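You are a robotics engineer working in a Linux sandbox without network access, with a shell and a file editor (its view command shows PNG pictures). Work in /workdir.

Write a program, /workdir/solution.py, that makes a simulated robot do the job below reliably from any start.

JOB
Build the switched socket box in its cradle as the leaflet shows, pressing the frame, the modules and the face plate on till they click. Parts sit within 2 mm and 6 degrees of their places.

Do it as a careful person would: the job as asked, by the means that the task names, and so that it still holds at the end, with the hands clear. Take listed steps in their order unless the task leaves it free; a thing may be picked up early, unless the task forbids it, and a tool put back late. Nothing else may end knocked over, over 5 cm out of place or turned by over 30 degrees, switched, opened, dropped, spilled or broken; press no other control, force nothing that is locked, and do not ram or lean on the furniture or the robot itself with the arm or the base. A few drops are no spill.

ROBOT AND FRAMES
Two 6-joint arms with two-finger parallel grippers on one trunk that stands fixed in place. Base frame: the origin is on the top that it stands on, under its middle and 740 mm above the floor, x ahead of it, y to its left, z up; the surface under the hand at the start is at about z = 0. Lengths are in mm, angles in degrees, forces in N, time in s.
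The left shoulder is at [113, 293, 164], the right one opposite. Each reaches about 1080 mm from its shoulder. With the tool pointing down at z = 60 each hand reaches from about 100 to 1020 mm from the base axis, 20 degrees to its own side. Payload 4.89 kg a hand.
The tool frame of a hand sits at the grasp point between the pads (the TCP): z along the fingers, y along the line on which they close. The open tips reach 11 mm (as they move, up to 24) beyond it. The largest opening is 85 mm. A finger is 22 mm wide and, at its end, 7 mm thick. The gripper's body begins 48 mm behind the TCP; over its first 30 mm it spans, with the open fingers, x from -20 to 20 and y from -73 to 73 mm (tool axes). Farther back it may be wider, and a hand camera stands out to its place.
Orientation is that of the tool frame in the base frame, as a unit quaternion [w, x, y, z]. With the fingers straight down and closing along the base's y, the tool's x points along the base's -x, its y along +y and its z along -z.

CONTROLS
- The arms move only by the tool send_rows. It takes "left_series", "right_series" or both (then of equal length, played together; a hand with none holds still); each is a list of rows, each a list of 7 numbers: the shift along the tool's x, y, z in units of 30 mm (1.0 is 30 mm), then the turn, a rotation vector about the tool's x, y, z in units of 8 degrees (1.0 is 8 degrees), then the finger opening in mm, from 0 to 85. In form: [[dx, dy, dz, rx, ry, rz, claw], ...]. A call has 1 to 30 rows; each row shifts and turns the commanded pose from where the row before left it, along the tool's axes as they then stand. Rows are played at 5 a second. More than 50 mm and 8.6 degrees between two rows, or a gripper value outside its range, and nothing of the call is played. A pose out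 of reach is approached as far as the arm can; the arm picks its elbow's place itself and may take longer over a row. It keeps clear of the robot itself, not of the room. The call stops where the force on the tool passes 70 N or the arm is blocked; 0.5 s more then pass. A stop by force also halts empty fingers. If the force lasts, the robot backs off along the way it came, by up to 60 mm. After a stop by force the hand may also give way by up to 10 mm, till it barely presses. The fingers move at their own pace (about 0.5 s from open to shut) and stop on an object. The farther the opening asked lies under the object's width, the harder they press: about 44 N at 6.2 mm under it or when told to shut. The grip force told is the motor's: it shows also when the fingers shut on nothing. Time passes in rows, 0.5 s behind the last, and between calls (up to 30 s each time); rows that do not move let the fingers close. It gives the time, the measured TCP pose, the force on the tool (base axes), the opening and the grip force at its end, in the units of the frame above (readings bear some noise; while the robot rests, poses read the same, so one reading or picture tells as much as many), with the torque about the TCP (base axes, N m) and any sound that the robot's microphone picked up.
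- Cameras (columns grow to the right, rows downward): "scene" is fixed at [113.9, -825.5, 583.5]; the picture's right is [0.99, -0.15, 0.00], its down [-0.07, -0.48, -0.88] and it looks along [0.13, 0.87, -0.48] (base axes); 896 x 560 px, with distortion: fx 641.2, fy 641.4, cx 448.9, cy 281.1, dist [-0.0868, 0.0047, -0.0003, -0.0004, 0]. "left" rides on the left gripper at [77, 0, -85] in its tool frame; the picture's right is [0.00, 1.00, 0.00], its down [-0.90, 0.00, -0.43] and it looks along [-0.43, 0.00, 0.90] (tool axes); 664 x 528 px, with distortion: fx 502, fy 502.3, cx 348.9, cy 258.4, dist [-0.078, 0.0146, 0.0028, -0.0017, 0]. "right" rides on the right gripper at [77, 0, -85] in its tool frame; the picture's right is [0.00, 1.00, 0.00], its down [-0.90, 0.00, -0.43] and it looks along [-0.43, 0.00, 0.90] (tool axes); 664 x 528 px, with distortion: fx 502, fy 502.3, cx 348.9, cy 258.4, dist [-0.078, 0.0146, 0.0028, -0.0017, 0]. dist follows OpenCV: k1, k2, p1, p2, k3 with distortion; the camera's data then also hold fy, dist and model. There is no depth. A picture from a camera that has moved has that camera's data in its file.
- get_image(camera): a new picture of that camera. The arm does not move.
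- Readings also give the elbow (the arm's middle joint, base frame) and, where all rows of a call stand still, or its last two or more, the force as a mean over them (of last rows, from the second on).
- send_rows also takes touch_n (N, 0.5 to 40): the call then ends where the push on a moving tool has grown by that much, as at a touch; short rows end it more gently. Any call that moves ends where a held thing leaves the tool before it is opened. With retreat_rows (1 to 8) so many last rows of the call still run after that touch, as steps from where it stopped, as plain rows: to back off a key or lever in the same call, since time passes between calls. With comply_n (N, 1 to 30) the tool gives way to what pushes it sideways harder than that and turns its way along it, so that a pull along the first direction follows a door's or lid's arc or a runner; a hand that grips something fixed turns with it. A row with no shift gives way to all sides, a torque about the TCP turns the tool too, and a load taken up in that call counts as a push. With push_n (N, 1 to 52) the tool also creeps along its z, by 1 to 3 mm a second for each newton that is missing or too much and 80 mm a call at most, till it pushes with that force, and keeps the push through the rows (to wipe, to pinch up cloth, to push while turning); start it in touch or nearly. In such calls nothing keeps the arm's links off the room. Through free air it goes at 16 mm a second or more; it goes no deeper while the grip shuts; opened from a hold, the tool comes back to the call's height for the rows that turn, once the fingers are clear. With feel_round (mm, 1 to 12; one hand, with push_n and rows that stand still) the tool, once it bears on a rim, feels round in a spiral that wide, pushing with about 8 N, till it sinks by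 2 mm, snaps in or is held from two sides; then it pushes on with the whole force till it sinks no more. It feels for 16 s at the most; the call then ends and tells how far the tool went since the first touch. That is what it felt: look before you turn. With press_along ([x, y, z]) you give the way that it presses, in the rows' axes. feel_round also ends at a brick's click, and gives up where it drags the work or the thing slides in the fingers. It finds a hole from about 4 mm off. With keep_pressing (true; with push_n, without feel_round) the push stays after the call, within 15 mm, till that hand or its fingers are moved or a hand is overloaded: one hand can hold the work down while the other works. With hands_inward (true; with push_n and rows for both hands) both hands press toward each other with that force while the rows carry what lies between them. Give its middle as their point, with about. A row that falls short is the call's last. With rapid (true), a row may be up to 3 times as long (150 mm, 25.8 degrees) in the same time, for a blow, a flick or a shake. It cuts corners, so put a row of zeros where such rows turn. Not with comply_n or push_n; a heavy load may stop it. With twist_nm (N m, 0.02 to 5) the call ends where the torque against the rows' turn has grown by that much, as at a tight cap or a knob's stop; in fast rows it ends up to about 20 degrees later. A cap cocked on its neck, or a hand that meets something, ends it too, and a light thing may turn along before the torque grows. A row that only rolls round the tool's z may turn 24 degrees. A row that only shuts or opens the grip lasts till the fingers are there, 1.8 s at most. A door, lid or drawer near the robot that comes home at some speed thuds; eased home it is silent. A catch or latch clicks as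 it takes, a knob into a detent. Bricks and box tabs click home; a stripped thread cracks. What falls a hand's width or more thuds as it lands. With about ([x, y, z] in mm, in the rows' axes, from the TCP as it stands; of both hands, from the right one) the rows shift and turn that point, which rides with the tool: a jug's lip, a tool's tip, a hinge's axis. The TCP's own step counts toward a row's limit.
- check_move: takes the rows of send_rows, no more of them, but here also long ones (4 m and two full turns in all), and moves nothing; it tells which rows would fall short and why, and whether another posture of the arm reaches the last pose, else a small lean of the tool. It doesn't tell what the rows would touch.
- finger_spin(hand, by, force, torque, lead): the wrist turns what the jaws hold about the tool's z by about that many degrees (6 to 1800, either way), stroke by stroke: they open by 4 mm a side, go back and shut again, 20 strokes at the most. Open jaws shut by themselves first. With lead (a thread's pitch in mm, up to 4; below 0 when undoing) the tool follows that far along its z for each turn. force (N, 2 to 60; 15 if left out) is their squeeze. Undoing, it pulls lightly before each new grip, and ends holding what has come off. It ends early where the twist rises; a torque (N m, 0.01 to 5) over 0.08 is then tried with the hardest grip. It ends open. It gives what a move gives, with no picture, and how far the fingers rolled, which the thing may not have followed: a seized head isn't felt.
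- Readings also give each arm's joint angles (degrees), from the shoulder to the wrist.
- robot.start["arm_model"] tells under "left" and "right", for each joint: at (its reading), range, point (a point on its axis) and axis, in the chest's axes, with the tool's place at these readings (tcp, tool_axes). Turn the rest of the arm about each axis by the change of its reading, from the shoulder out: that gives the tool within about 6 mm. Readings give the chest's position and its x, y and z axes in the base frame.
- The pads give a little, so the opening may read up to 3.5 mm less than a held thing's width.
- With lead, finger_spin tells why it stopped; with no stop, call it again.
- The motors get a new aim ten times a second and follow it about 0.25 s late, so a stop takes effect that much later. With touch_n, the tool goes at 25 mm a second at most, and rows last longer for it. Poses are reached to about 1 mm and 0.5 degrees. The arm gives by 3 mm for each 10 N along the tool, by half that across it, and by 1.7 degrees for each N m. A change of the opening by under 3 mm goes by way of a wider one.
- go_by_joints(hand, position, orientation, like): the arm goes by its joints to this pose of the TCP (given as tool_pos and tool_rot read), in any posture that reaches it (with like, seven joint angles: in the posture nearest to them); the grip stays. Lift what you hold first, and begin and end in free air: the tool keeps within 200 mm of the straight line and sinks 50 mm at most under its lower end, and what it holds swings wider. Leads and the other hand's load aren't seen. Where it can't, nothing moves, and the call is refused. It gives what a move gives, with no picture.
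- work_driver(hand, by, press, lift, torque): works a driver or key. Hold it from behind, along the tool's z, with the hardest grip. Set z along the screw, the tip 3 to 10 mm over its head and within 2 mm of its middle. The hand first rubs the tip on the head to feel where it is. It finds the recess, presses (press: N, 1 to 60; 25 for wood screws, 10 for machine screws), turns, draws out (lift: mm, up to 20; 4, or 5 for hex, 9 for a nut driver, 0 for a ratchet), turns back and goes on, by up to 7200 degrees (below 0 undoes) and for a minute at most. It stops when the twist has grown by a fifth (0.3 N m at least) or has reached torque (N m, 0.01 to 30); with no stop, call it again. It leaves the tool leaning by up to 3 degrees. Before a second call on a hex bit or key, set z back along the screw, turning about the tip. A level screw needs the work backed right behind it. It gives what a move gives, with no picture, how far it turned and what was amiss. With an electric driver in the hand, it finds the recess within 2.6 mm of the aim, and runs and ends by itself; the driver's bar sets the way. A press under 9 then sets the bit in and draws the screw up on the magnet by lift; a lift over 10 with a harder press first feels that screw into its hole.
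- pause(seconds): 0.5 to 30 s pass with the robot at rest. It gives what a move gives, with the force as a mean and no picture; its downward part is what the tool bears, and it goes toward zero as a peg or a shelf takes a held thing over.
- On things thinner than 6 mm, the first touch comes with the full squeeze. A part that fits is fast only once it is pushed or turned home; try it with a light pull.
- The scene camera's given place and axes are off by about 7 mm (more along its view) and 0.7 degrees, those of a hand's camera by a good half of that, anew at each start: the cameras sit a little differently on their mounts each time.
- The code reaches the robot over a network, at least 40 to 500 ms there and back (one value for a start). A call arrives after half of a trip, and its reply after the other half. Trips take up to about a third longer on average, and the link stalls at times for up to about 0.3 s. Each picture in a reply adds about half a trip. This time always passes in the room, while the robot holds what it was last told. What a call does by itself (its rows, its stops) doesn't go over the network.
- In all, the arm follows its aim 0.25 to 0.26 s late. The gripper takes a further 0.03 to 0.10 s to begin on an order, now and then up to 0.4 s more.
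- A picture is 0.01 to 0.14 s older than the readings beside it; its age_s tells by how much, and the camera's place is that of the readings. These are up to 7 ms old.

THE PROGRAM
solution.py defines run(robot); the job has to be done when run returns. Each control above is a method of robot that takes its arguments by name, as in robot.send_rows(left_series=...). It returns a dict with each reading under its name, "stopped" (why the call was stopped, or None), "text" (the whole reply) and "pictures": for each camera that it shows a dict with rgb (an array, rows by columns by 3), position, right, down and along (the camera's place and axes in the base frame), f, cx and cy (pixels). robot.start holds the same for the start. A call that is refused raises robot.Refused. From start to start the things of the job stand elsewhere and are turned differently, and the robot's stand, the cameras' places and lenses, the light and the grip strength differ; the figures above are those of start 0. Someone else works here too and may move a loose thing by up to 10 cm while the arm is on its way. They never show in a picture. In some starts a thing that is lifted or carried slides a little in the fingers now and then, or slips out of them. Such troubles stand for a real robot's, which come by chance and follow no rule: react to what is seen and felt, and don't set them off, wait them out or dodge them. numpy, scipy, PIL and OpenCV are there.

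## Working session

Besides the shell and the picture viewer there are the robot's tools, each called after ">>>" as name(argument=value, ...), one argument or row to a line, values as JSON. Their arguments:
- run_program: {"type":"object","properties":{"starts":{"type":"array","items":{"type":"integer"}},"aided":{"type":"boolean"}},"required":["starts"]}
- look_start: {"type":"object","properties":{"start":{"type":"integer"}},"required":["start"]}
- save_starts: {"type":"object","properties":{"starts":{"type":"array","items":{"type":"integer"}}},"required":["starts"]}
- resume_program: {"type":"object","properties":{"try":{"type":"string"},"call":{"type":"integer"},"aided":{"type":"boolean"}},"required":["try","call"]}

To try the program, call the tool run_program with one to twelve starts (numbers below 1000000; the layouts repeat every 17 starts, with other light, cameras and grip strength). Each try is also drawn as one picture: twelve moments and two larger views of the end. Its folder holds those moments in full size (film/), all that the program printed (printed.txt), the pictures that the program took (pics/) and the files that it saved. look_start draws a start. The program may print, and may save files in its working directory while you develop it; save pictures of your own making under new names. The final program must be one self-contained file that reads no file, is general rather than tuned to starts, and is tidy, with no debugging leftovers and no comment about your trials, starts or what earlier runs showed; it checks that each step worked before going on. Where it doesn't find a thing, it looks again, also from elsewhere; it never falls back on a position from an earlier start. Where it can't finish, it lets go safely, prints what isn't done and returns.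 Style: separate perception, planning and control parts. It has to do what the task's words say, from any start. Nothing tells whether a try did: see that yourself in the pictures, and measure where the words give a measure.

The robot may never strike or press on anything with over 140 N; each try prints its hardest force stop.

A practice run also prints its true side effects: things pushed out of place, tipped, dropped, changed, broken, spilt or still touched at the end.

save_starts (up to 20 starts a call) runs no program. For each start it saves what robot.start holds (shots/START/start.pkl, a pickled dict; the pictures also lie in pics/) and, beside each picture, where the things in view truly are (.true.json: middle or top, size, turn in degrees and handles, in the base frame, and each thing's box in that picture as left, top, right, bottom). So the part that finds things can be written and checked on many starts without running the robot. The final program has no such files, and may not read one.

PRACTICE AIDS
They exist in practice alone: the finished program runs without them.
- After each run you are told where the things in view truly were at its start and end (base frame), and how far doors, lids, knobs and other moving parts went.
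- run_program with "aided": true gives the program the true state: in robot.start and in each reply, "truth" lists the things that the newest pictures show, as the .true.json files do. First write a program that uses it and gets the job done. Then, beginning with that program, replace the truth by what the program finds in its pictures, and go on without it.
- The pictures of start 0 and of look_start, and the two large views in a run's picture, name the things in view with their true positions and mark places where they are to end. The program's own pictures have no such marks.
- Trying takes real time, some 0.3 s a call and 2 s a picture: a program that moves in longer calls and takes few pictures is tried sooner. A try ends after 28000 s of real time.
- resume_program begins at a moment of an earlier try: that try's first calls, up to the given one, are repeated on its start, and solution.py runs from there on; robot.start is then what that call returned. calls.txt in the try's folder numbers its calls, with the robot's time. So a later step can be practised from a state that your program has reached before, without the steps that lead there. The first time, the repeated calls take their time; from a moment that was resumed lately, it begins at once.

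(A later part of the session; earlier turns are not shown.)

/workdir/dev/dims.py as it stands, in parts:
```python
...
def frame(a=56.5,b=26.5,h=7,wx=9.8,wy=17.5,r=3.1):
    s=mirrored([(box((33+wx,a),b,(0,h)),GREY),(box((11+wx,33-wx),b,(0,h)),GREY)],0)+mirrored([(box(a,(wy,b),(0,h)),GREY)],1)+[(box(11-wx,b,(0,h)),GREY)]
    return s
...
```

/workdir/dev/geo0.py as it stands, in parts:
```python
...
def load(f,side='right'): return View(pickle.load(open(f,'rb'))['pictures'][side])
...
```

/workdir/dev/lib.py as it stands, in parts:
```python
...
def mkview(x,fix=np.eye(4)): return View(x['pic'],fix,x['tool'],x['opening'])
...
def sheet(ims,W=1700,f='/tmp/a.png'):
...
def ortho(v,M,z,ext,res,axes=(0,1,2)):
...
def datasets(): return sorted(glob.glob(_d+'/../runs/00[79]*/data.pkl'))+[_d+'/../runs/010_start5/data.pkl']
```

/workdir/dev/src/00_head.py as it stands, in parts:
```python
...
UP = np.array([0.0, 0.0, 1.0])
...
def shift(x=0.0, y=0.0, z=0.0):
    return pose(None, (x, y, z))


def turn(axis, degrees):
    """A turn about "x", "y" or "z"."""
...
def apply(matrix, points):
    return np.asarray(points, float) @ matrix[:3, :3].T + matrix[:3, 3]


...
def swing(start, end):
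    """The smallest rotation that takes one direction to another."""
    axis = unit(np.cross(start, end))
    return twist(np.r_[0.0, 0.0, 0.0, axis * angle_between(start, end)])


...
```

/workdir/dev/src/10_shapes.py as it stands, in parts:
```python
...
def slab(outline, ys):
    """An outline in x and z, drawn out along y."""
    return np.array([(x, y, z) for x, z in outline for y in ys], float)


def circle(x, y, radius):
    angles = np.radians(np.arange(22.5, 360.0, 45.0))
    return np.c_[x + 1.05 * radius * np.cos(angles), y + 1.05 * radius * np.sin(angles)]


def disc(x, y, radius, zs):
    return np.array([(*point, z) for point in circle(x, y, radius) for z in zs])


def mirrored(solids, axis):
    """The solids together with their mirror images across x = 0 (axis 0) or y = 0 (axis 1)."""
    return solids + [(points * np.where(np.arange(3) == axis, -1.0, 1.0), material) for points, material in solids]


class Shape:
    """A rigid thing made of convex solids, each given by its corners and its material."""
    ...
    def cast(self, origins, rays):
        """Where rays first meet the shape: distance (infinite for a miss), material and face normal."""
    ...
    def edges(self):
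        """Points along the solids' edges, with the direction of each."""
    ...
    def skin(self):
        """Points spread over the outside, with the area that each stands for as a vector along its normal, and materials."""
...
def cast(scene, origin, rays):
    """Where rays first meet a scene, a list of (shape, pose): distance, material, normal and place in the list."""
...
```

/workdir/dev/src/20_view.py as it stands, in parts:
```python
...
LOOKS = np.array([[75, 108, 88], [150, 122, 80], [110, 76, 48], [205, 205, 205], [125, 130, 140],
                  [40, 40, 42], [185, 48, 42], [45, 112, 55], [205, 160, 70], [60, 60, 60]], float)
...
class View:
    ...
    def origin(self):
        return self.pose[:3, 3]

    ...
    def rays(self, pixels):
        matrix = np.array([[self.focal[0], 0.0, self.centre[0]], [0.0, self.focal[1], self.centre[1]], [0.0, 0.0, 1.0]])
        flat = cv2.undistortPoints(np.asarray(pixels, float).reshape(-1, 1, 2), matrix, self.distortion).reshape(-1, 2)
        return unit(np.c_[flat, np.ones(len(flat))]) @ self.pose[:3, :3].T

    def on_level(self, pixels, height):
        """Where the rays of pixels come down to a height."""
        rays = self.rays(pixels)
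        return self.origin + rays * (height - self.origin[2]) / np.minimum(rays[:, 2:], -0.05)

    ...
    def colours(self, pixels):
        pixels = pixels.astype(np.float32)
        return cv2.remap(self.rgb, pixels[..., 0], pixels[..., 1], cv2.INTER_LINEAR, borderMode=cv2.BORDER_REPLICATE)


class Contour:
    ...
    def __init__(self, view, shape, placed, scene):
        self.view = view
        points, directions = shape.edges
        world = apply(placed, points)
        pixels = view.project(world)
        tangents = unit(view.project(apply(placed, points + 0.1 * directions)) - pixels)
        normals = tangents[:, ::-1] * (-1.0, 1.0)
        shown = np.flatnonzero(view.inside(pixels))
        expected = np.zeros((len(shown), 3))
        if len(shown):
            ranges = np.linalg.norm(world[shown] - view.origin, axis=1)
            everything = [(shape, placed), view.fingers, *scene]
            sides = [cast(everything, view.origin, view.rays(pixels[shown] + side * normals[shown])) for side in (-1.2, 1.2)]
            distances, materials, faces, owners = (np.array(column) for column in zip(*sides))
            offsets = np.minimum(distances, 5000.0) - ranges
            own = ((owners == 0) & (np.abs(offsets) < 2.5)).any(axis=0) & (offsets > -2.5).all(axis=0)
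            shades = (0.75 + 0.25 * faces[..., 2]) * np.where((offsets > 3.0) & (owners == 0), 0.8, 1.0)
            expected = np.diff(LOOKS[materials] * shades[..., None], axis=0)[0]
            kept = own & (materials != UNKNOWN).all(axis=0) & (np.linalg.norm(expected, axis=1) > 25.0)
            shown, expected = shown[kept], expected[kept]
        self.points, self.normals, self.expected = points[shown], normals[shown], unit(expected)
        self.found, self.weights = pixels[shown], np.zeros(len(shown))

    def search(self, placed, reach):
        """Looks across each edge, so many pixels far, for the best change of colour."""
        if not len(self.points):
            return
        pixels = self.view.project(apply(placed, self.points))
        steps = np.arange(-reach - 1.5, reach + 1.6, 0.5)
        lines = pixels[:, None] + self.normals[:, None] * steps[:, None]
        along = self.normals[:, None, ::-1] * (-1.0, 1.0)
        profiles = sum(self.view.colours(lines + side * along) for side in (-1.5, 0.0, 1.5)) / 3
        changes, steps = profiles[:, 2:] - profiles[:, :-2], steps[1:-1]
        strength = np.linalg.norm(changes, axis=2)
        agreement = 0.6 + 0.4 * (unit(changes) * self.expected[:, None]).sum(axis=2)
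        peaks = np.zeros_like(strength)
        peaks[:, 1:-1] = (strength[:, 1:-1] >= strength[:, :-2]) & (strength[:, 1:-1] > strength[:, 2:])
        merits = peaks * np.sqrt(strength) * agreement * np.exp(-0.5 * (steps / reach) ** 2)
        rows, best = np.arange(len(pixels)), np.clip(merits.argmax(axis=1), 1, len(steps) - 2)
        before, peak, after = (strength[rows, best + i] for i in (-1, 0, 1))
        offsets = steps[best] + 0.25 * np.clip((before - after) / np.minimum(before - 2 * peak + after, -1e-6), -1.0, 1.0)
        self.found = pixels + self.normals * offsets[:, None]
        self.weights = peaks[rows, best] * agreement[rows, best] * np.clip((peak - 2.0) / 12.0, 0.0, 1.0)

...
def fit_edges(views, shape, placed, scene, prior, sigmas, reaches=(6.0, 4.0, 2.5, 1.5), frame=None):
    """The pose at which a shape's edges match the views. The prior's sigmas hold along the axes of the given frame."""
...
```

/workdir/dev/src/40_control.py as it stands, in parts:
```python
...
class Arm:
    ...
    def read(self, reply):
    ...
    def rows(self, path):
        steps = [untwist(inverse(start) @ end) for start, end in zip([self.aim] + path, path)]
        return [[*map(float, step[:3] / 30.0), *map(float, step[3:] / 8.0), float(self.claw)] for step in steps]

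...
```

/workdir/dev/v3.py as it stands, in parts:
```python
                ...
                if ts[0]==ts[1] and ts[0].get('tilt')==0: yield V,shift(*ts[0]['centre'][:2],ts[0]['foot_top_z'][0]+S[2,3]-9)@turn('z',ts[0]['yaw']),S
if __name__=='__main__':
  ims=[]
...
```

View /tmp/c.png

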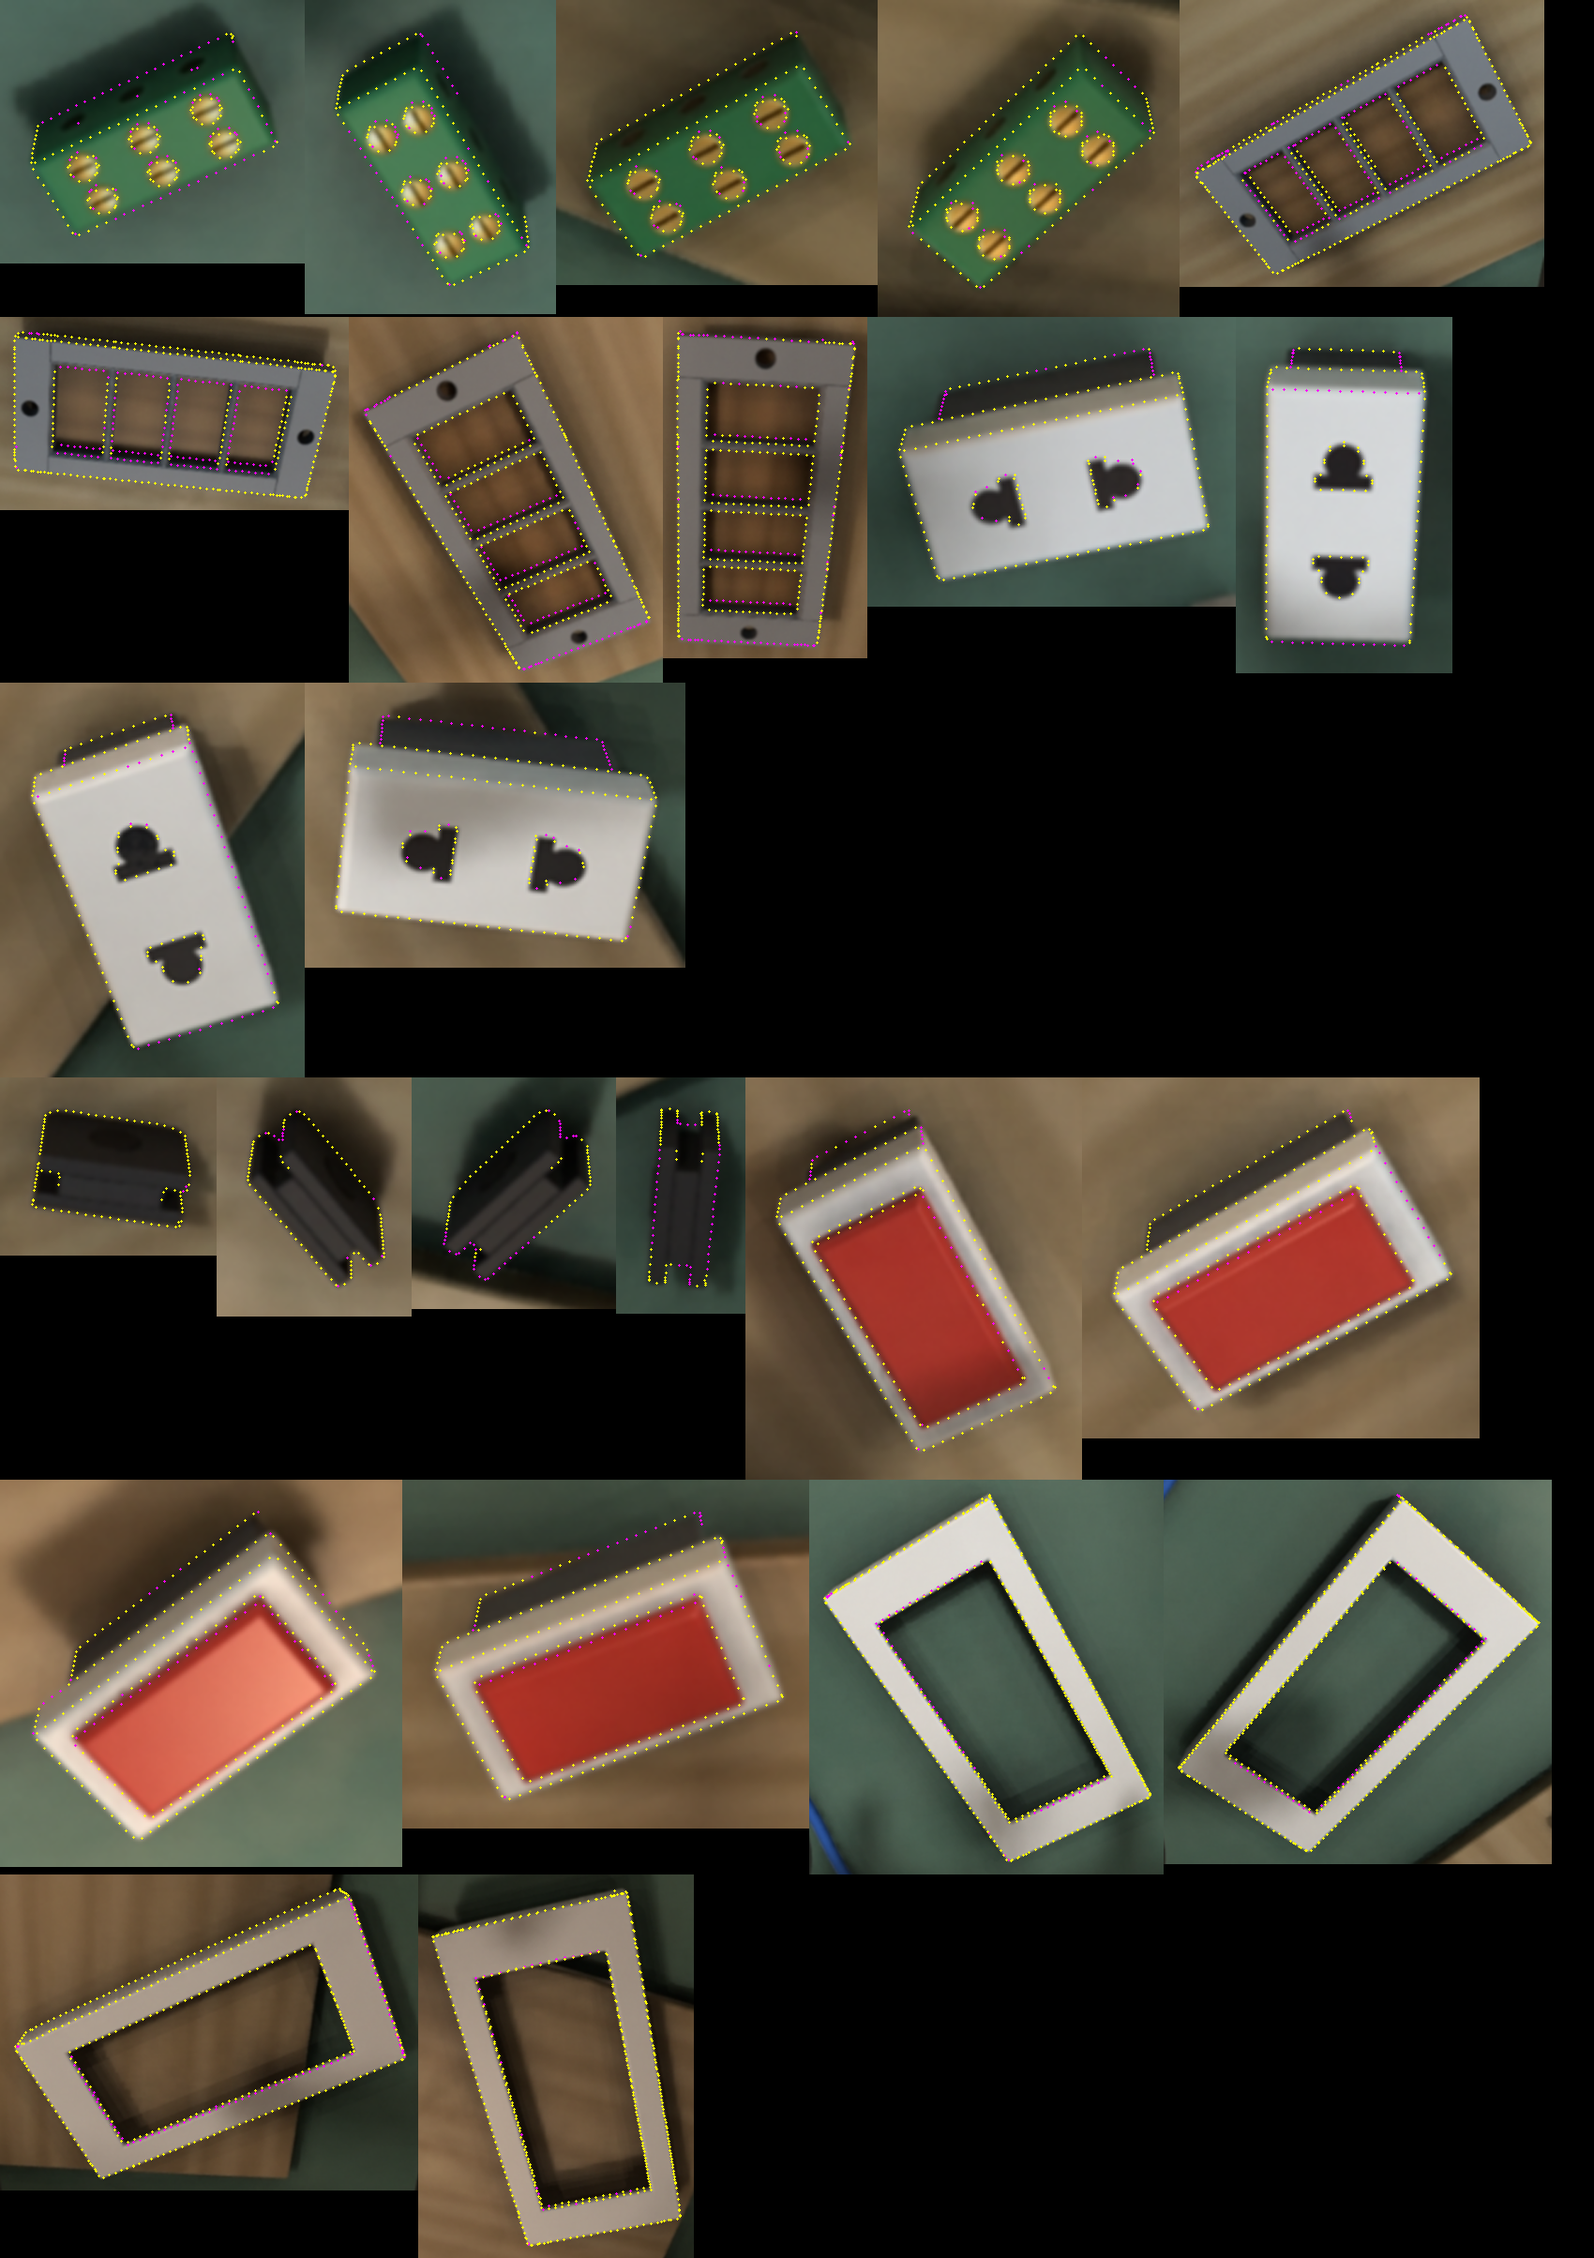

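```bash
cd /workdir/dev; cat > v4.py <<'E'
from lib import *
cal=pickle.load(open('cal.pkl','rb'))
f=datasets()[4]; D=pickle.load(open(f,'rb')); fix,S=cal[f,'right']; print(f)
V=[mkview(x,fix) for x in D if x['tag']=='survey' and x['side']=='right']
a=ortho(V[0],S,5,(60,290,-70,30),3.7); b=ortho(V[2],S,5,(-290,-60,-70,30),3.7)
W=[mkview(x,fix) for x in D if x['tag']=='shell' and x['side']=='right']
c=ortho(W[3],S,8,(-85,85,-50,50),5)
f=datasets()[-1]; D=pickle.load(open(f,'rb')); fix,S=cal[f,'left']
x=[x for x in D if x['tag'].startswith('held grey')][0]; x=[x for x in D if x['tag'].startswith('look grey')][0]
d=ortho(mkview(x,fix),S,10,(-270,-110,20,120),5)
sheet([a,b,c,d],W=1710)
E
python3 v4.py
```

```text
/workdir/dev/../runs/009_start23/data.pkl
```

View /tmp/a.png

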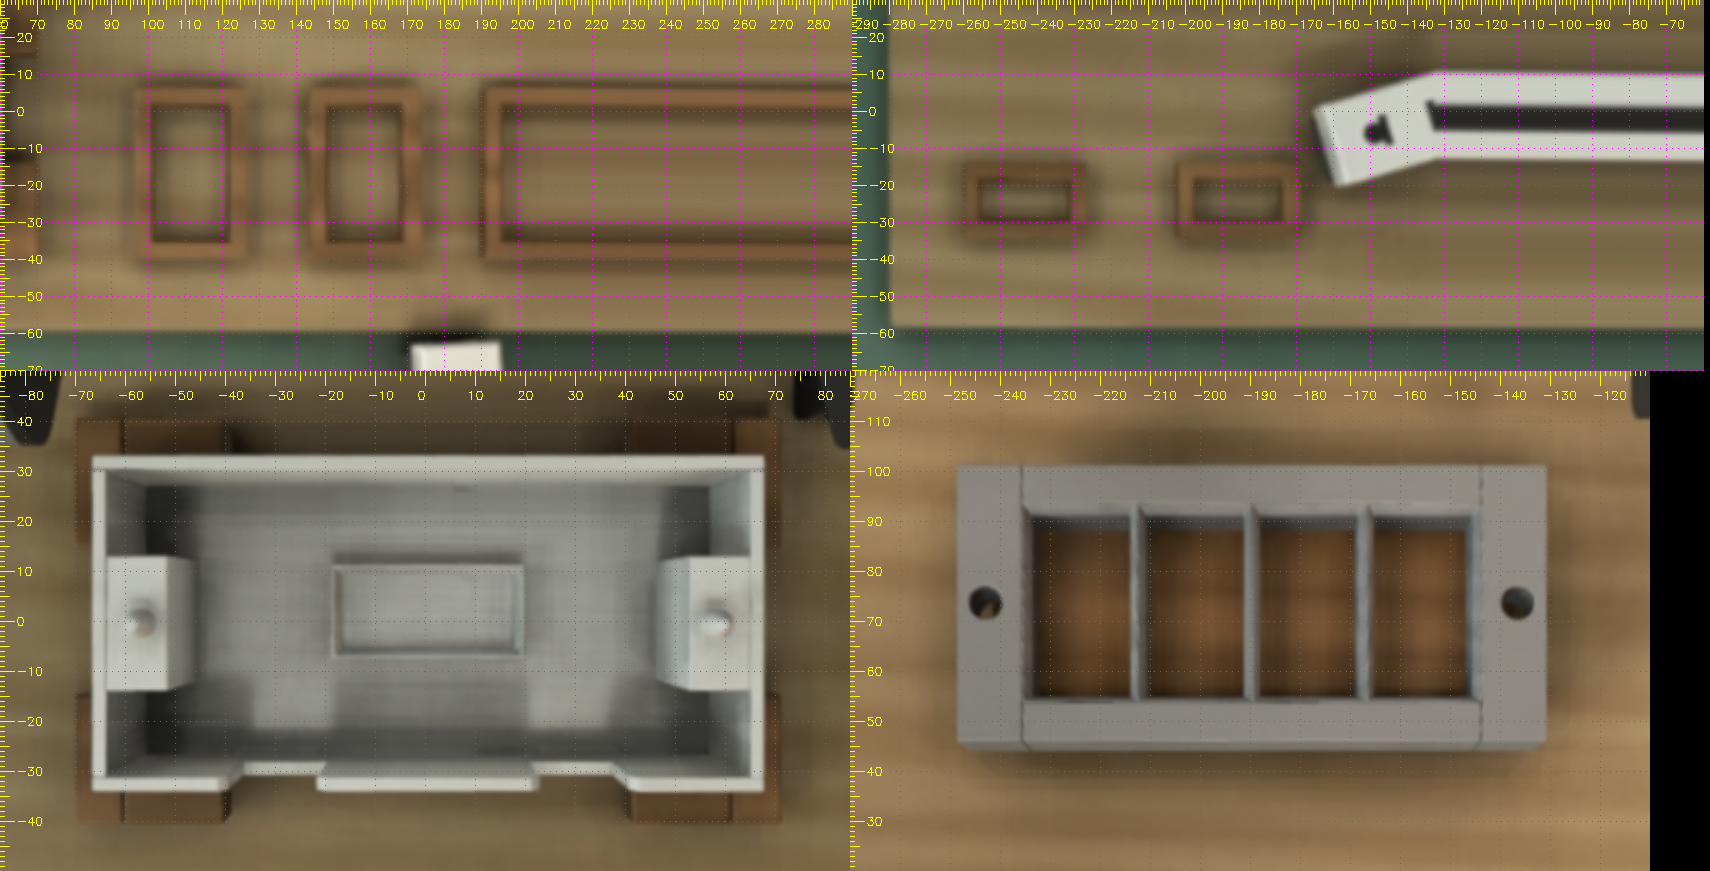

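```bash
cd /workdir/dev; cat > src/15_parts.py <<'E'


# ======================================================================================
# The kit. Each thing's frame lies in the middle of its underside, with z up.
# ======================================================================================

def shell_shape():
    """The back shell; its notched wall is at -y."""
    front = (-30.0, -27.6)
    half = [box((57.6, 60.0), 30.0, (0.0, 30.0)),
            slab([(36.0, 0.0), (60.0, 0.0), (60.0, 30.0), (37.5, 30.0), (36.0, 28.5)], front),
            box((20.0, 36.0), front, (0.0, 12.0)),
            box((46.6, 57.6), 12.0, (0.0, 30.0)),
            np.vstack([disc(51.0, 0.0, 2.7, (30.0, 33.0)), disc(51.0, 0.0, 1.0, (36.5,))]),
            box((18.2, 18.9), (-7.0, 11.0), (0.0, 5.3))]
    whole = [box(60.0, 30.0, (0.0, 2.5)), box(60.0, (27.6, 30.0), (0.0, 30.0)),
             slab([(-20.0, 0.0), (20.0, 0.0), (20.0, 28.5), (18.5, 30.0), (-18.5, 30.0), (-20.0, 28.5)], front),
             box(18.9, (-7.0, -6.3), (0.0, 5.3)), box(18.9, (10.3, 11.0), (0.0, 5.3))]
    return Shape(mirrored([(points, WHITE) for points in half], 0) + [(points, WHITE) for points in whole], 2.5)


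def board_shape():
    """The work board with the cradle, the empty nests and the frame's stand, in the shell's frame."""
    cradle = [(box((40.0, 70.5), (30.8, 40.5), (0.0, 8.5)), BROWN), (box((60.8, 70.5), (15.0, 40.5), (0.0, 8.5)), BROWN)]
    nests = [box((x - 14.5, x + 14.5), (-40.0, 6.0), (0.0, 5.0)) for x in (111.0, 158.0, 205.0, 252.0)]
    nests += [box((x - 16.5, x + 16.5), (-33.5, -14.5), (0.0, 5.0)) for x in (-186.0, -243.0)]
    stand = box((-241.0, -139.0), (49.0, 91.0), (0.0, 10.0))
    return Shape([(box(280.0, (-60.0, 150.0), (-BOARD_THICKNESS, 0.0)), WOOD)] + mirrored(mirrored(cradle, 0), 1)
                 + [(points, BROWN) for points in nests + [stand]], 8.0)


def terminal_shape():
    screws = [(disc(x, y, 2.15, (13.0, 15.0)), BRASS) for x in (-10.0, 0.0, 10.0) for y in (-3.05, 3.05)]
    holes = [(slab(circle(x, 6.3, 2.0), (-6.95, 6.95)), DARK) for x in (-10.0, 0.0, 10.0)]
    return Shape([(box(16.85, 6.85, (0.0, 14.1)), GREEN)] + screws + holes, 1.5)


def entry_shape():
    flange = slab([(-9.0, 0.0), (9.0, 0.0), (10.95, 2.0), (10.95, 17.8), (-10.95, 17.8), (-10.95, 2.0)], (1.75, 4.1))
    return Shape(mirrored([(flange, DARK)], 1) + [(box(7.6, 1.75, (0.0, 17.8)), DARK)], 1.2)


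def frame_shape():
    def rail(inner, outer, length):
        return np.vstack([box((inner, outer), length, (0.0, 5.6)), box((inner + 1.2, outer), length, (5.6, 6.8))])

    ends = mirrored([(rail(42.5, 56.55, 26.5), GREY)], 0)
    sides = mirrored([(rail(17.4, 26.5, 56.55)[:, (1, 0, 2)], GREY)], 1)
    bars = [(np.vstack([box((x - 1.5, x + 1.5), 20.0, (0.0, 5.6)), box((x - 0.4, x + 0.4), 20.0, (6.7, 6.8))]), GREY)
            for x in (-22.0, 0.0, 22.0)]
    return Shape(ends + sides + bars, 2.5)


def module_shape(face):
    return Shape([(box(10.55, 19.95, (18.2, 26.9)), WHITE), (box(8.5, 16.8, (0.0, 18.2)), DARK)] + face, 1.5)


def plate_shape():
    ends = [(box((44.6, 59.95), 29.95, (13.0, 15.0)), WHITE), (box((57.4, 59.95), 29.95, (0.0, 15.0)), WHITE)]
    sides = [(box(59.95, (20.65, 29.95), (13.0, 15.0)), WHITE), (box(59.95, (27.4, 29.95), (0.0, 15.0)), WHITE)]
    return Shape(mirrored(ends, 0) + mirrored(sides, 1), 2.5)


@dataclass(eq=False)
class Kind:
    """A kind of part. It looks the same after a half turn about z and is fitted with the fingers closing along its y."""
    name: str
    shape: Shape
    grip_zone: np.ndarray
    grip_depth: float
    lead_in: float
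    snaps: bool

    @cached_property
    def rests(self):
        """The poses in which the part lies still on a level surface, with its middle over the origin."""
        hull, poses = ConvexHull(self.shape.corners), []
        for plane in hull.equations:
            corners = self.shape.corners[np.abs(self.shape.corners @ plane[:3] + plane[3]) < 0.01]
            lying = swing(plane[:3], -UP) if plane[2] < 0.999 else turn("x", 180.0)
            lying = shift(*-apply(lying, self.shape.middle)[:2], -plane[3]) @ lying
            steady = ConvexHull(apply(lying, corners)[:, :2]).equations[:, 2].max() < -2.5
            if steady and not any(np.allclose(np.abs(other[2, :3]), np.abs(lying[2, :3]), atol=0.2)
                                  and abs(other[2, 2] - lying[2, 2]) < 0.5 for other in poses):
                poses.append(lying)
        return sorted(poses, key=lambda lying: -lying[2, 2])


BOARD_THICKNESS = 9.0
SHELL, BOARD = shell_shape(), board_shape()
ROCKER = [(box(7.75, 15.4, (26.0, 29.6)), RED)]
SLOTS = mirrored([(box(4.0, (5.3, 7.6), (26.0, 27.0)), DARK), (disc(0.0, 9.35, 2.8, (26.0, 27.0)), DARK)], 1)
MODULE_CAP = box(10.6, 20.0, (18.0, 27.0))
TERMINAL = Kind("terminal block", terminal_shape(), box(17.0, 7.0, (0.0, 14.0)), 7.5, 3.0, False)
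ENTRY = Kind("cord entry", entry_shape(), box(11.0, 4.4, (0.0, 18.0)), 10.0, 18.0, False)
FRAME = Kind("frame", frame_shape(), box(56.5, 26.5, (0.0, 7.0)), 5.2, 6.5, True)
SWITCH = Kind("switch", module_shape(ROCKER), MODULE_CAP, 6.8, 18.0, True)
OUTLET = Kind("outlet", module_shape(SLOTS), MODULE_CAP, 6.8, 18.0, True)
PLATE = Kind("face plate", plate_shape(), box(60.0, 30.0, (0.0, 15.0)), 10.0, 19.0, True)
KINDS = (TERMINAL, ENTRY, FRAME, SWITCH, OUTLET, PLATE)

LEAFLET_STEPS = [(TERMINAL, shift(0.0, 2.0, 2.5)),
                 (ENTRY, shift(-28.0, -28.8, 12.0)), (ENTRY, shift(28.0, -28.8, 12.0)),
                 (FRAME, shift(0.0, 0.0, 30.0)),
                 (SWITCH, shift(-11.0, 0.0, 19.0)), (SWITCH, shift(11.0, 0.0, 19.0)),
                 (OUTLET, shift(-33.0, 0.0, 19.0)), (OUTLET, shift(33.0, 0.0, 19.0)),
                 (PLATE, shift(0.0, 0.0, 30.0))]
E
python3 - <<'E'
s=open('src/20_view.py').read()
s=s.replace('''            expected = np.diff(LOOKS[materials] * shades[..., None], axis=0)[0]
            kept = own & (materials != UNKNOWN).all(axis=0) & (np.linalg.norm(expected, axis=1) > 25.0)
''','''            looks = LOOKS[materials] * shades[..., None]
            expected = looks[1] - looks[0]
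            distinct = np.linalg.norm(expected, axis=1) > 0.12 * np.linalg.norm(looks, axis=2).max(axis=0)
            kept = own & distinct & (materials != UNKNOWN).all(axis=0)
''')
s=s.replace('''np.clip((peak - 2.0) / 12.0, 0.0, 1.0)''','''np.clip((peak - 1.0) / (3.0 + 0.07 * brightness), 0.0, 1.0)''')
s=s.replace('''        self.found = pixels + self.normals * offsets[:, None]
''','''        brightness = profiles[rows, best + 1].mean(axis=1)
        self.found = pixels + self.normals * offsets[:, None]
''')
open('src/20_view.py','w').write(s)
E
cat >> lib.py <<'E'
NAME={'green terminal block':TERMINAL,'black cord entry':ENTRY,'grey mounting frame':FRAME,'red switch module':SWITCH,'outlet module':OUTLET,'face plate':PLATE}
def truepose(t,dz=0):
    k=NAME[t['name']]; return shift(*t['centre'][:2],t['foot_top_z'][0]+dz)@turn('z',t['yaw'])
E
cat > v5.py <<'E'
from lib import *
for k in KINDS: print(k.name,[(round(float(np.degrees(np.arccos(r[2,2])))),round(float(apply(r,k.shape.corners)[:,2].max()),1)) for r in k.rests],len(k.shape.skin[0]),len(k.shape.edges[0]))
cal=pickle.load(open('cal.pkl','rb')); rows=[]; n=0
for di,f in enumerate(datasets()[:-1]):
    for x in pickle.load(open(f,'rb')):
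        if (f,x['side']) not in cal: continue
        fix,S=cal[f,x['side']]; v=mkview(x,fix); sc=[(BOARD,S),(SHELL,S),v.fingers]; n+=1
        for t in x['truth']:
            if t['name'] in NAME:
                k=NAME[t['name']]
                if t['tilt']: sc.append((Shape([(box(*[max(t['size'])*.7]*3),UNKNOWN)]),shift(*t['centre']))); continue
                P=truepose(t,S[2,3]-9); P,q=fit_edges([v],k.shape,P,[(BOARD,S)],P,np.array([2,2,.7,.1,.1,1]),(5,3,1.5)); sc.append((k.shape,P))
        px=np.stack(np.meshgrid(np.arange(4,660,3.),np.arange(4,524,3.)),-1); r=v.rays(px.reshape(-1,2))
        d,m,nr,o=cast(sc,v.origin,r); g=v.on_level(px.reshape(-1,2),0)
        m[(o<0)&((g[:,0]<30)|(g[:,0]>S[0,3]+190)|(abs(g[:,1]-S[1,3])>330)|(np.hypot(g[:,0]-60,abs(g[:,1])-420)<200)|(np.hypot(g[:,0],g[:,1])<150))]=UNKNOWN
        m[(g[:,0]>S[0,3]+190)&(o<3)]=UNKNOWN
        M=m.reshape(px.shape[:2]).astype(np.uint8); k3=np.ones((3,3),np.uint8); ok=(cv2.erode(M,k3)==cv2.dilate(M,k3)).ravel()&(m!=UNKNOWN)
        c=v.colours(px).reshape(-1,3); far=np.full(len(c),x['tag']=='survey')
        R=np.c_[c,m,nr[:,2],o==1,np.full(len(c),di),np.full(len(c),n),far][ok]
        keep=(R[:,3]>1)|(np.random.rand(len(R))<.08); rows.append(R[keep].astype(np.float32))
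np.save('pix.npy',np.vstack(rows))
E
time python3 v5.py
cat > v6.py <<'E'
from lib import *
R=np.load('pix.npy'); lg=np.log(R[:,:3]+6); F=np.c_[lg.mean(1),lg[:,0]-lg[:,1],lg[:,2]-lg[:,1]]; N='MAT WOOD BROWN WHITE GREY DARK RED GREEN BRASS'.split()
for di in range(11):
    s=R[:,6]==di; print(di,' '.join(f"{N[m][:2]}{np.median(F[s&(R[:,3]==m)&(R[:,4]>.9)&(R[:,5]==0)],0)}" for m in (0,1,3,5,7) if (s&(R[:,3]==m)).any()))
E
python3 v6.py
```

```text
terminal block [(0, 15.0), (90, 33.7), (180, 15.0)] 1084 568
cord entry [(0, 17.8), (90, 8.2), (90, 21.9), (180, 17.8)] 1006 376
frame [(0, 6.8), (90, 113.1), (90, 53.0), (180, 6.8)] 1648 1094
switch [(0, 29.6), (80, 40.8), (84, 21.9), (180, 29.6)] 2306 488
outlet [(0, 27.0), (80, 40.8), (84, 21.9), (180, 27.0)] 2178 440
face plate [(0, 15.0), (90, 59.9), (90, 119.9), (180, 15.0)] 2016 1320
0 MA[ 4.59 -0.24 -0.13] WO[ 4.74  0.14 -0.28] WH[ 5.33  0.02 -0.03] DA[ 3.92  0.03 -0.01] GR[ 4.56 -0.63 -0.38]
1 MA[ 4.29 -0.15 -0.21] WO[ 4.54  0.23 -0.34] WH[ 5.07  0.09 -0.1 ] DA[ 3.75  0.12 -0.09]
2 MA[ 4.64 -0.21 -0.14] WO[ 4.69  0.17 -0.29] WH[ 5.22  0.04 -0.05] DA[ 3.89  0.03 -0.01]
3 MA[ 4.53 -0.21 -0.13] WO[ 4.66  0.17 -0.28] WH[ 5.27  0.03 -0.03] DA[ 3.92  0.04 -0.02] GR[ 4.62 -0.52 -0.36]
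4 MA[ 4.68 -0.2  -0.19] WO[ 4.75  0.17 -0.33] WH[ 5.31  0.02 -0.08] DA[ 3.98  0.05 -0.06] GR[ 4.24 -0.68 -0.46]
5 MA[ 4.51 -0.21 -0.13] WO[ 4.62  0.17 -0.28] WH[ 5.22  0.05 -0.05] DA[ 3.83  0.03 -0.01] GR[ 4.37 -0.65 -0.41]
6 MA[ 4.6  -0.21 -0.18] WO[ 4.71  0.15 -0.32] WH[ 5.31  0.02 -0.07] DA[ 4.03  0.04 -0.06]
7 MA[ 4.52 -0.22 -0.15] WO[ 4.61  0.17 -0.29] WH[ 5.24  0.03 -0.05] DA[ 3.85  0.03 -0.01] GR[ 4.33 -0.57 -0.39]
8 MA[ 4.68 -0.19 -0.19] WO[ 4.84  0.17 -0.33] WH[ 5.34  0.08 -0.12] DA[ 4.08  0.04 -0.06] GR[ 4.61 -0.67 -0.44]
9 MA[ 4.43 -0.21 -0.12] WO[ 4.55  0.17 -0.26] WH[ 5.07  0.04 -0.02] DA[3.91 0.05 0.01] GR[ 4.37 -0.59 -0.4 ]
10 MA[ 4.52 -0.25 -0.15] WO[ 4.72  0.14 -0.28] WH[ 5.29  0.   -0.04] DA[ 3.83 -0.   -0.  ]
real	2m0.636s
user	1m50.278s
sys	0m9.922s
```

```bash
cd /workdir/dev; sed -i 's/plane\[3\]) < 0.01\]/plane[3]) < 0.2]/' src/15_parts.py; cat > v6.py <<'E'
from lib import *
R=np.load('pix.npy'); lg=np.log(R[:,:3]+6); F=np.c_[lg.mean(1),lg[:,0]-lg[:,1],lg[:,2]-lg[:,1]]; N='MAT WOOD BROWN WHITE GREY DARK RED GREEN BRASS'.split()
REF=np.array([[4.55,-.21,-.14],[4.69,.17,-.29]]); offs=[]
for n in np.unique(R[:,7]):
    s=R[:,7]==n; b=s&(R[:,3]<2); o=np.median(F[b]-REF[R[b,3].astype(int)],0); F[s]-=o; offs.append(o)
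print(np.percentile(offs,[0,5,50,95,100],axis=0))
np.save('feat.npy',np.c_[F,R[:,3:]])
if __name__=='__main__':
  ims=[]
  for ax,(lo,hi) in (((1,2),((-1.1,-1.1),(1.5,.4))),((1,0),((-1.1,2),(1.5,5.9))),((2,0),((-1.1,2),(.5,5.9)))):
    col=[(0,160,160),(200,160,60),(160,80,0),(255,255,255),(120,140,255),(255,0,255),(255,0,0),(0,255,0),(255,255,0)]
    im=np.zeros((560,560,3),np.uint8)
    idx=np.concatenate([np.random.choice(np.flatnonzero(R[:,3]==m),2500) for m in range(9)]); np.random.shuffle(idx)
    p=((F[idx][:,ax]-lo)/np.subtract(hi,lo)*559).clip(0,559).astype(int)
    im[559-p[:,1],p[:,0]]=np.array(col)[R[idx,3].astype(int)]
    for k in (0,1):
        for t in np.arange(-1,6,.5):
            q=int((t-lo[k])/(hi[k]-lo[k])*559)
            if 0<=q<560: cv2.putText(im,'|%g'%t if k==0 else '_%g'%t,(q,555) if k==0 else (0,559-q),0,.35,(200,200,200))
    ims.append(im)
  sheet(ims,W=1680)
E
python3 v6.py
```

```text
[[-0.35 -0.06 -0.11]
 [-0.21 -0.04 -0.07]
 [-0.01 -0.   -0.  ]
 [ 0.21  0.06  0.02]
 [ 0.28  0.13  0.04]]
```

View /tmp/a.png

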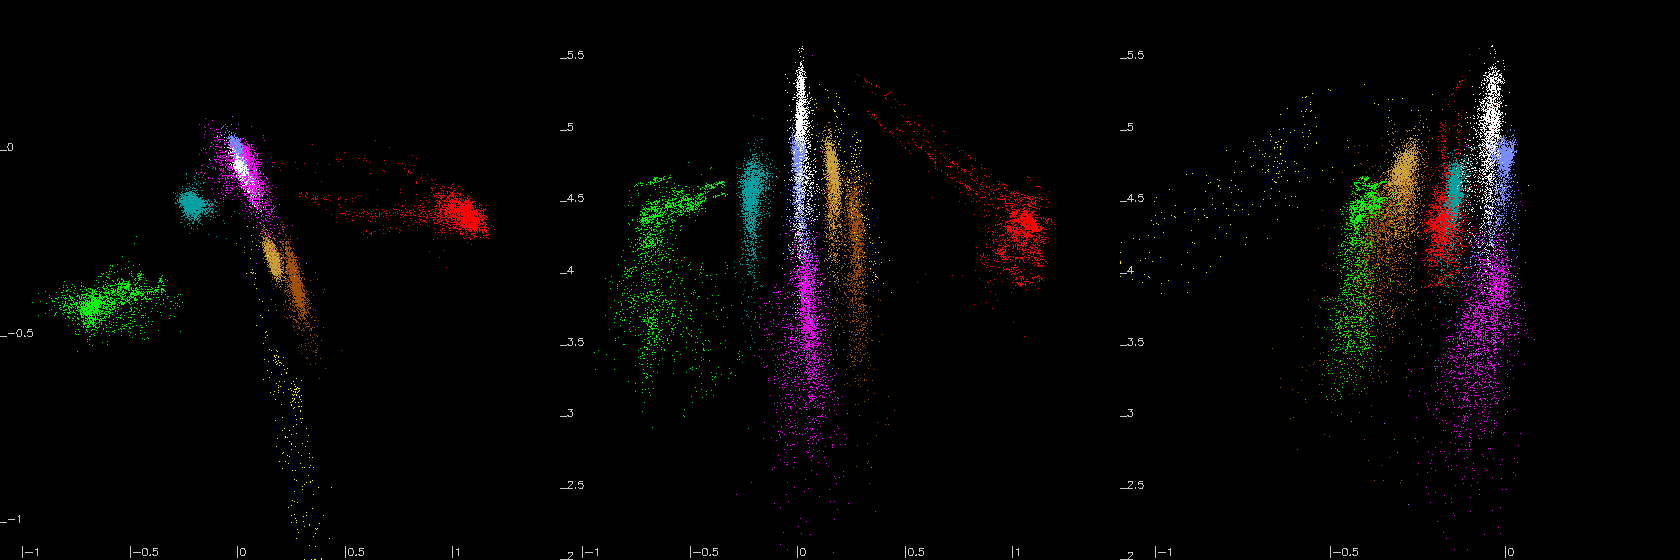

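```bash
cd /workdir/dev; cat > v7.py <<'E'
import numpy as np
A=np.load('feat.npy'); N='MAT WOOD BROWN WHITE GREY DARK RED GREEN BRASS'.split(); rs=np.random.RandomState(0)
for m,K in enumerate((3,3,2,3,2,3,3,3,2)):
    X=A[A[:,3]==m]
    if m==3: X=np.vstack([X[X[:,5]==0],X[X[:,5]==1][::10]])
    X=X[rs.choice(len(X),min(len(X),40000),replace=False),:3].astype(float)
    o=np.argsort(X[:,0]); mu=np.array([X[o[int(q*len(o))]] for q in ((.05,.5,.97) if K==3 else (.1,.7))]); sd=np.tile(X.std(0),(K,1)); w=np.ones(K)/K
    for _ in range(60):
        p=w*np.exp(-.5*(((X[:,None]-mu)/sd)**2).sum(2))/sd.prod(1)/15.7; r=p/(p.sum(1,keepdims=True)+.004)
        w=r.sum(0)/r.sum(); mu=r.T@X/r.sum(0)[:,None]; sd=np.sqrt(r.T@X**2/r.sum(0)[:,None]-mu**2)
    for k in range(K): print(N[m],w[k].round(2),mu[k].round(2),sd[k].round(3))
E
python3 v7.py
```

```text
MAT 0.21 [ 4.26 -0.21 -0.16] [0.224 0.026 0.016]
MAT 0.67 [ 4.57 -0.21 -0.14] [0.103 0.021 0.013]
MAT 0.12 [ 4.64 -0.16 -0.15] [0.086 0.028 0.01 ]
WOOD 0.19 [ 4.38  0.18 -0.3 ] [0.236 0.021 0.027]
WOOD 0.4 [ 4.66  0.18 -0.3 ] [0.088 0.009 0.015]
WOOD 0.4 [ 4.76  0.16 -0.27] [0.101 0.012 0.015]
BROWN 0.64 [ 4.16  0.28 -0.37] [0.315 0.024 0.042]
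BROWN 0.36 [ 4.45  0.19 -0.28] [0.231 0.039 0.029]
WHITE 0.15 [ 4.76  0.07 -0.1 ] [0.231 0.025 0.023]
WHITE 0.45 [ 4.92  0.02 -0.04] [0.317 0.019 0.018]
WHITE 0.4 [ 5.31  0.03 -0.04] [0.095 0.008 0.011]
GREY 0.34 [ 4.31  0.03 -0.03] [0.388 0.03  0.035]
GREY 0.66 [4.8 0.  0. ] [0.079 0.012 0.013]
DARK 0.33 [ 3.32  0.03 -0.08] [0.38  0.087 0.066]
DARK 0.33 [ 3.66  0.07 -0.08] [0.256 0.024 0.028]
DARK 0.34 [ 3.89  0.03 -0.02] [0.173 0.023 0.02 ]
RED 0.5 [ 4.27  1.02 -0.17] [0.185 0.069 0.03 ]
RED 0.39 [ 4.35  1.08 -0.18] [0.075 0.032 0.02 ]
RED 0.11 [ 4.84  0.64 -0.14] [0.223 0.171 0.054]
GREEN 0.38 [ 3.72 -0.63 -0.43] [0.245 0.128 0.038]
GREEN 0.35 [ 4.35 -0.67 -0.42] [0.152 0.043 0.02 ]
GREEN 0.27 [ 4.51 -0.49 -0.38] [0.07  0.077 0.022]
BRASS 0.35 [ 4.28  0.32 -0.92] [0.214 0.047 0.113]
BRASS 0.65 [ 4.83  0.21 -0.6 ] [0.222 0.068 0.138]
```

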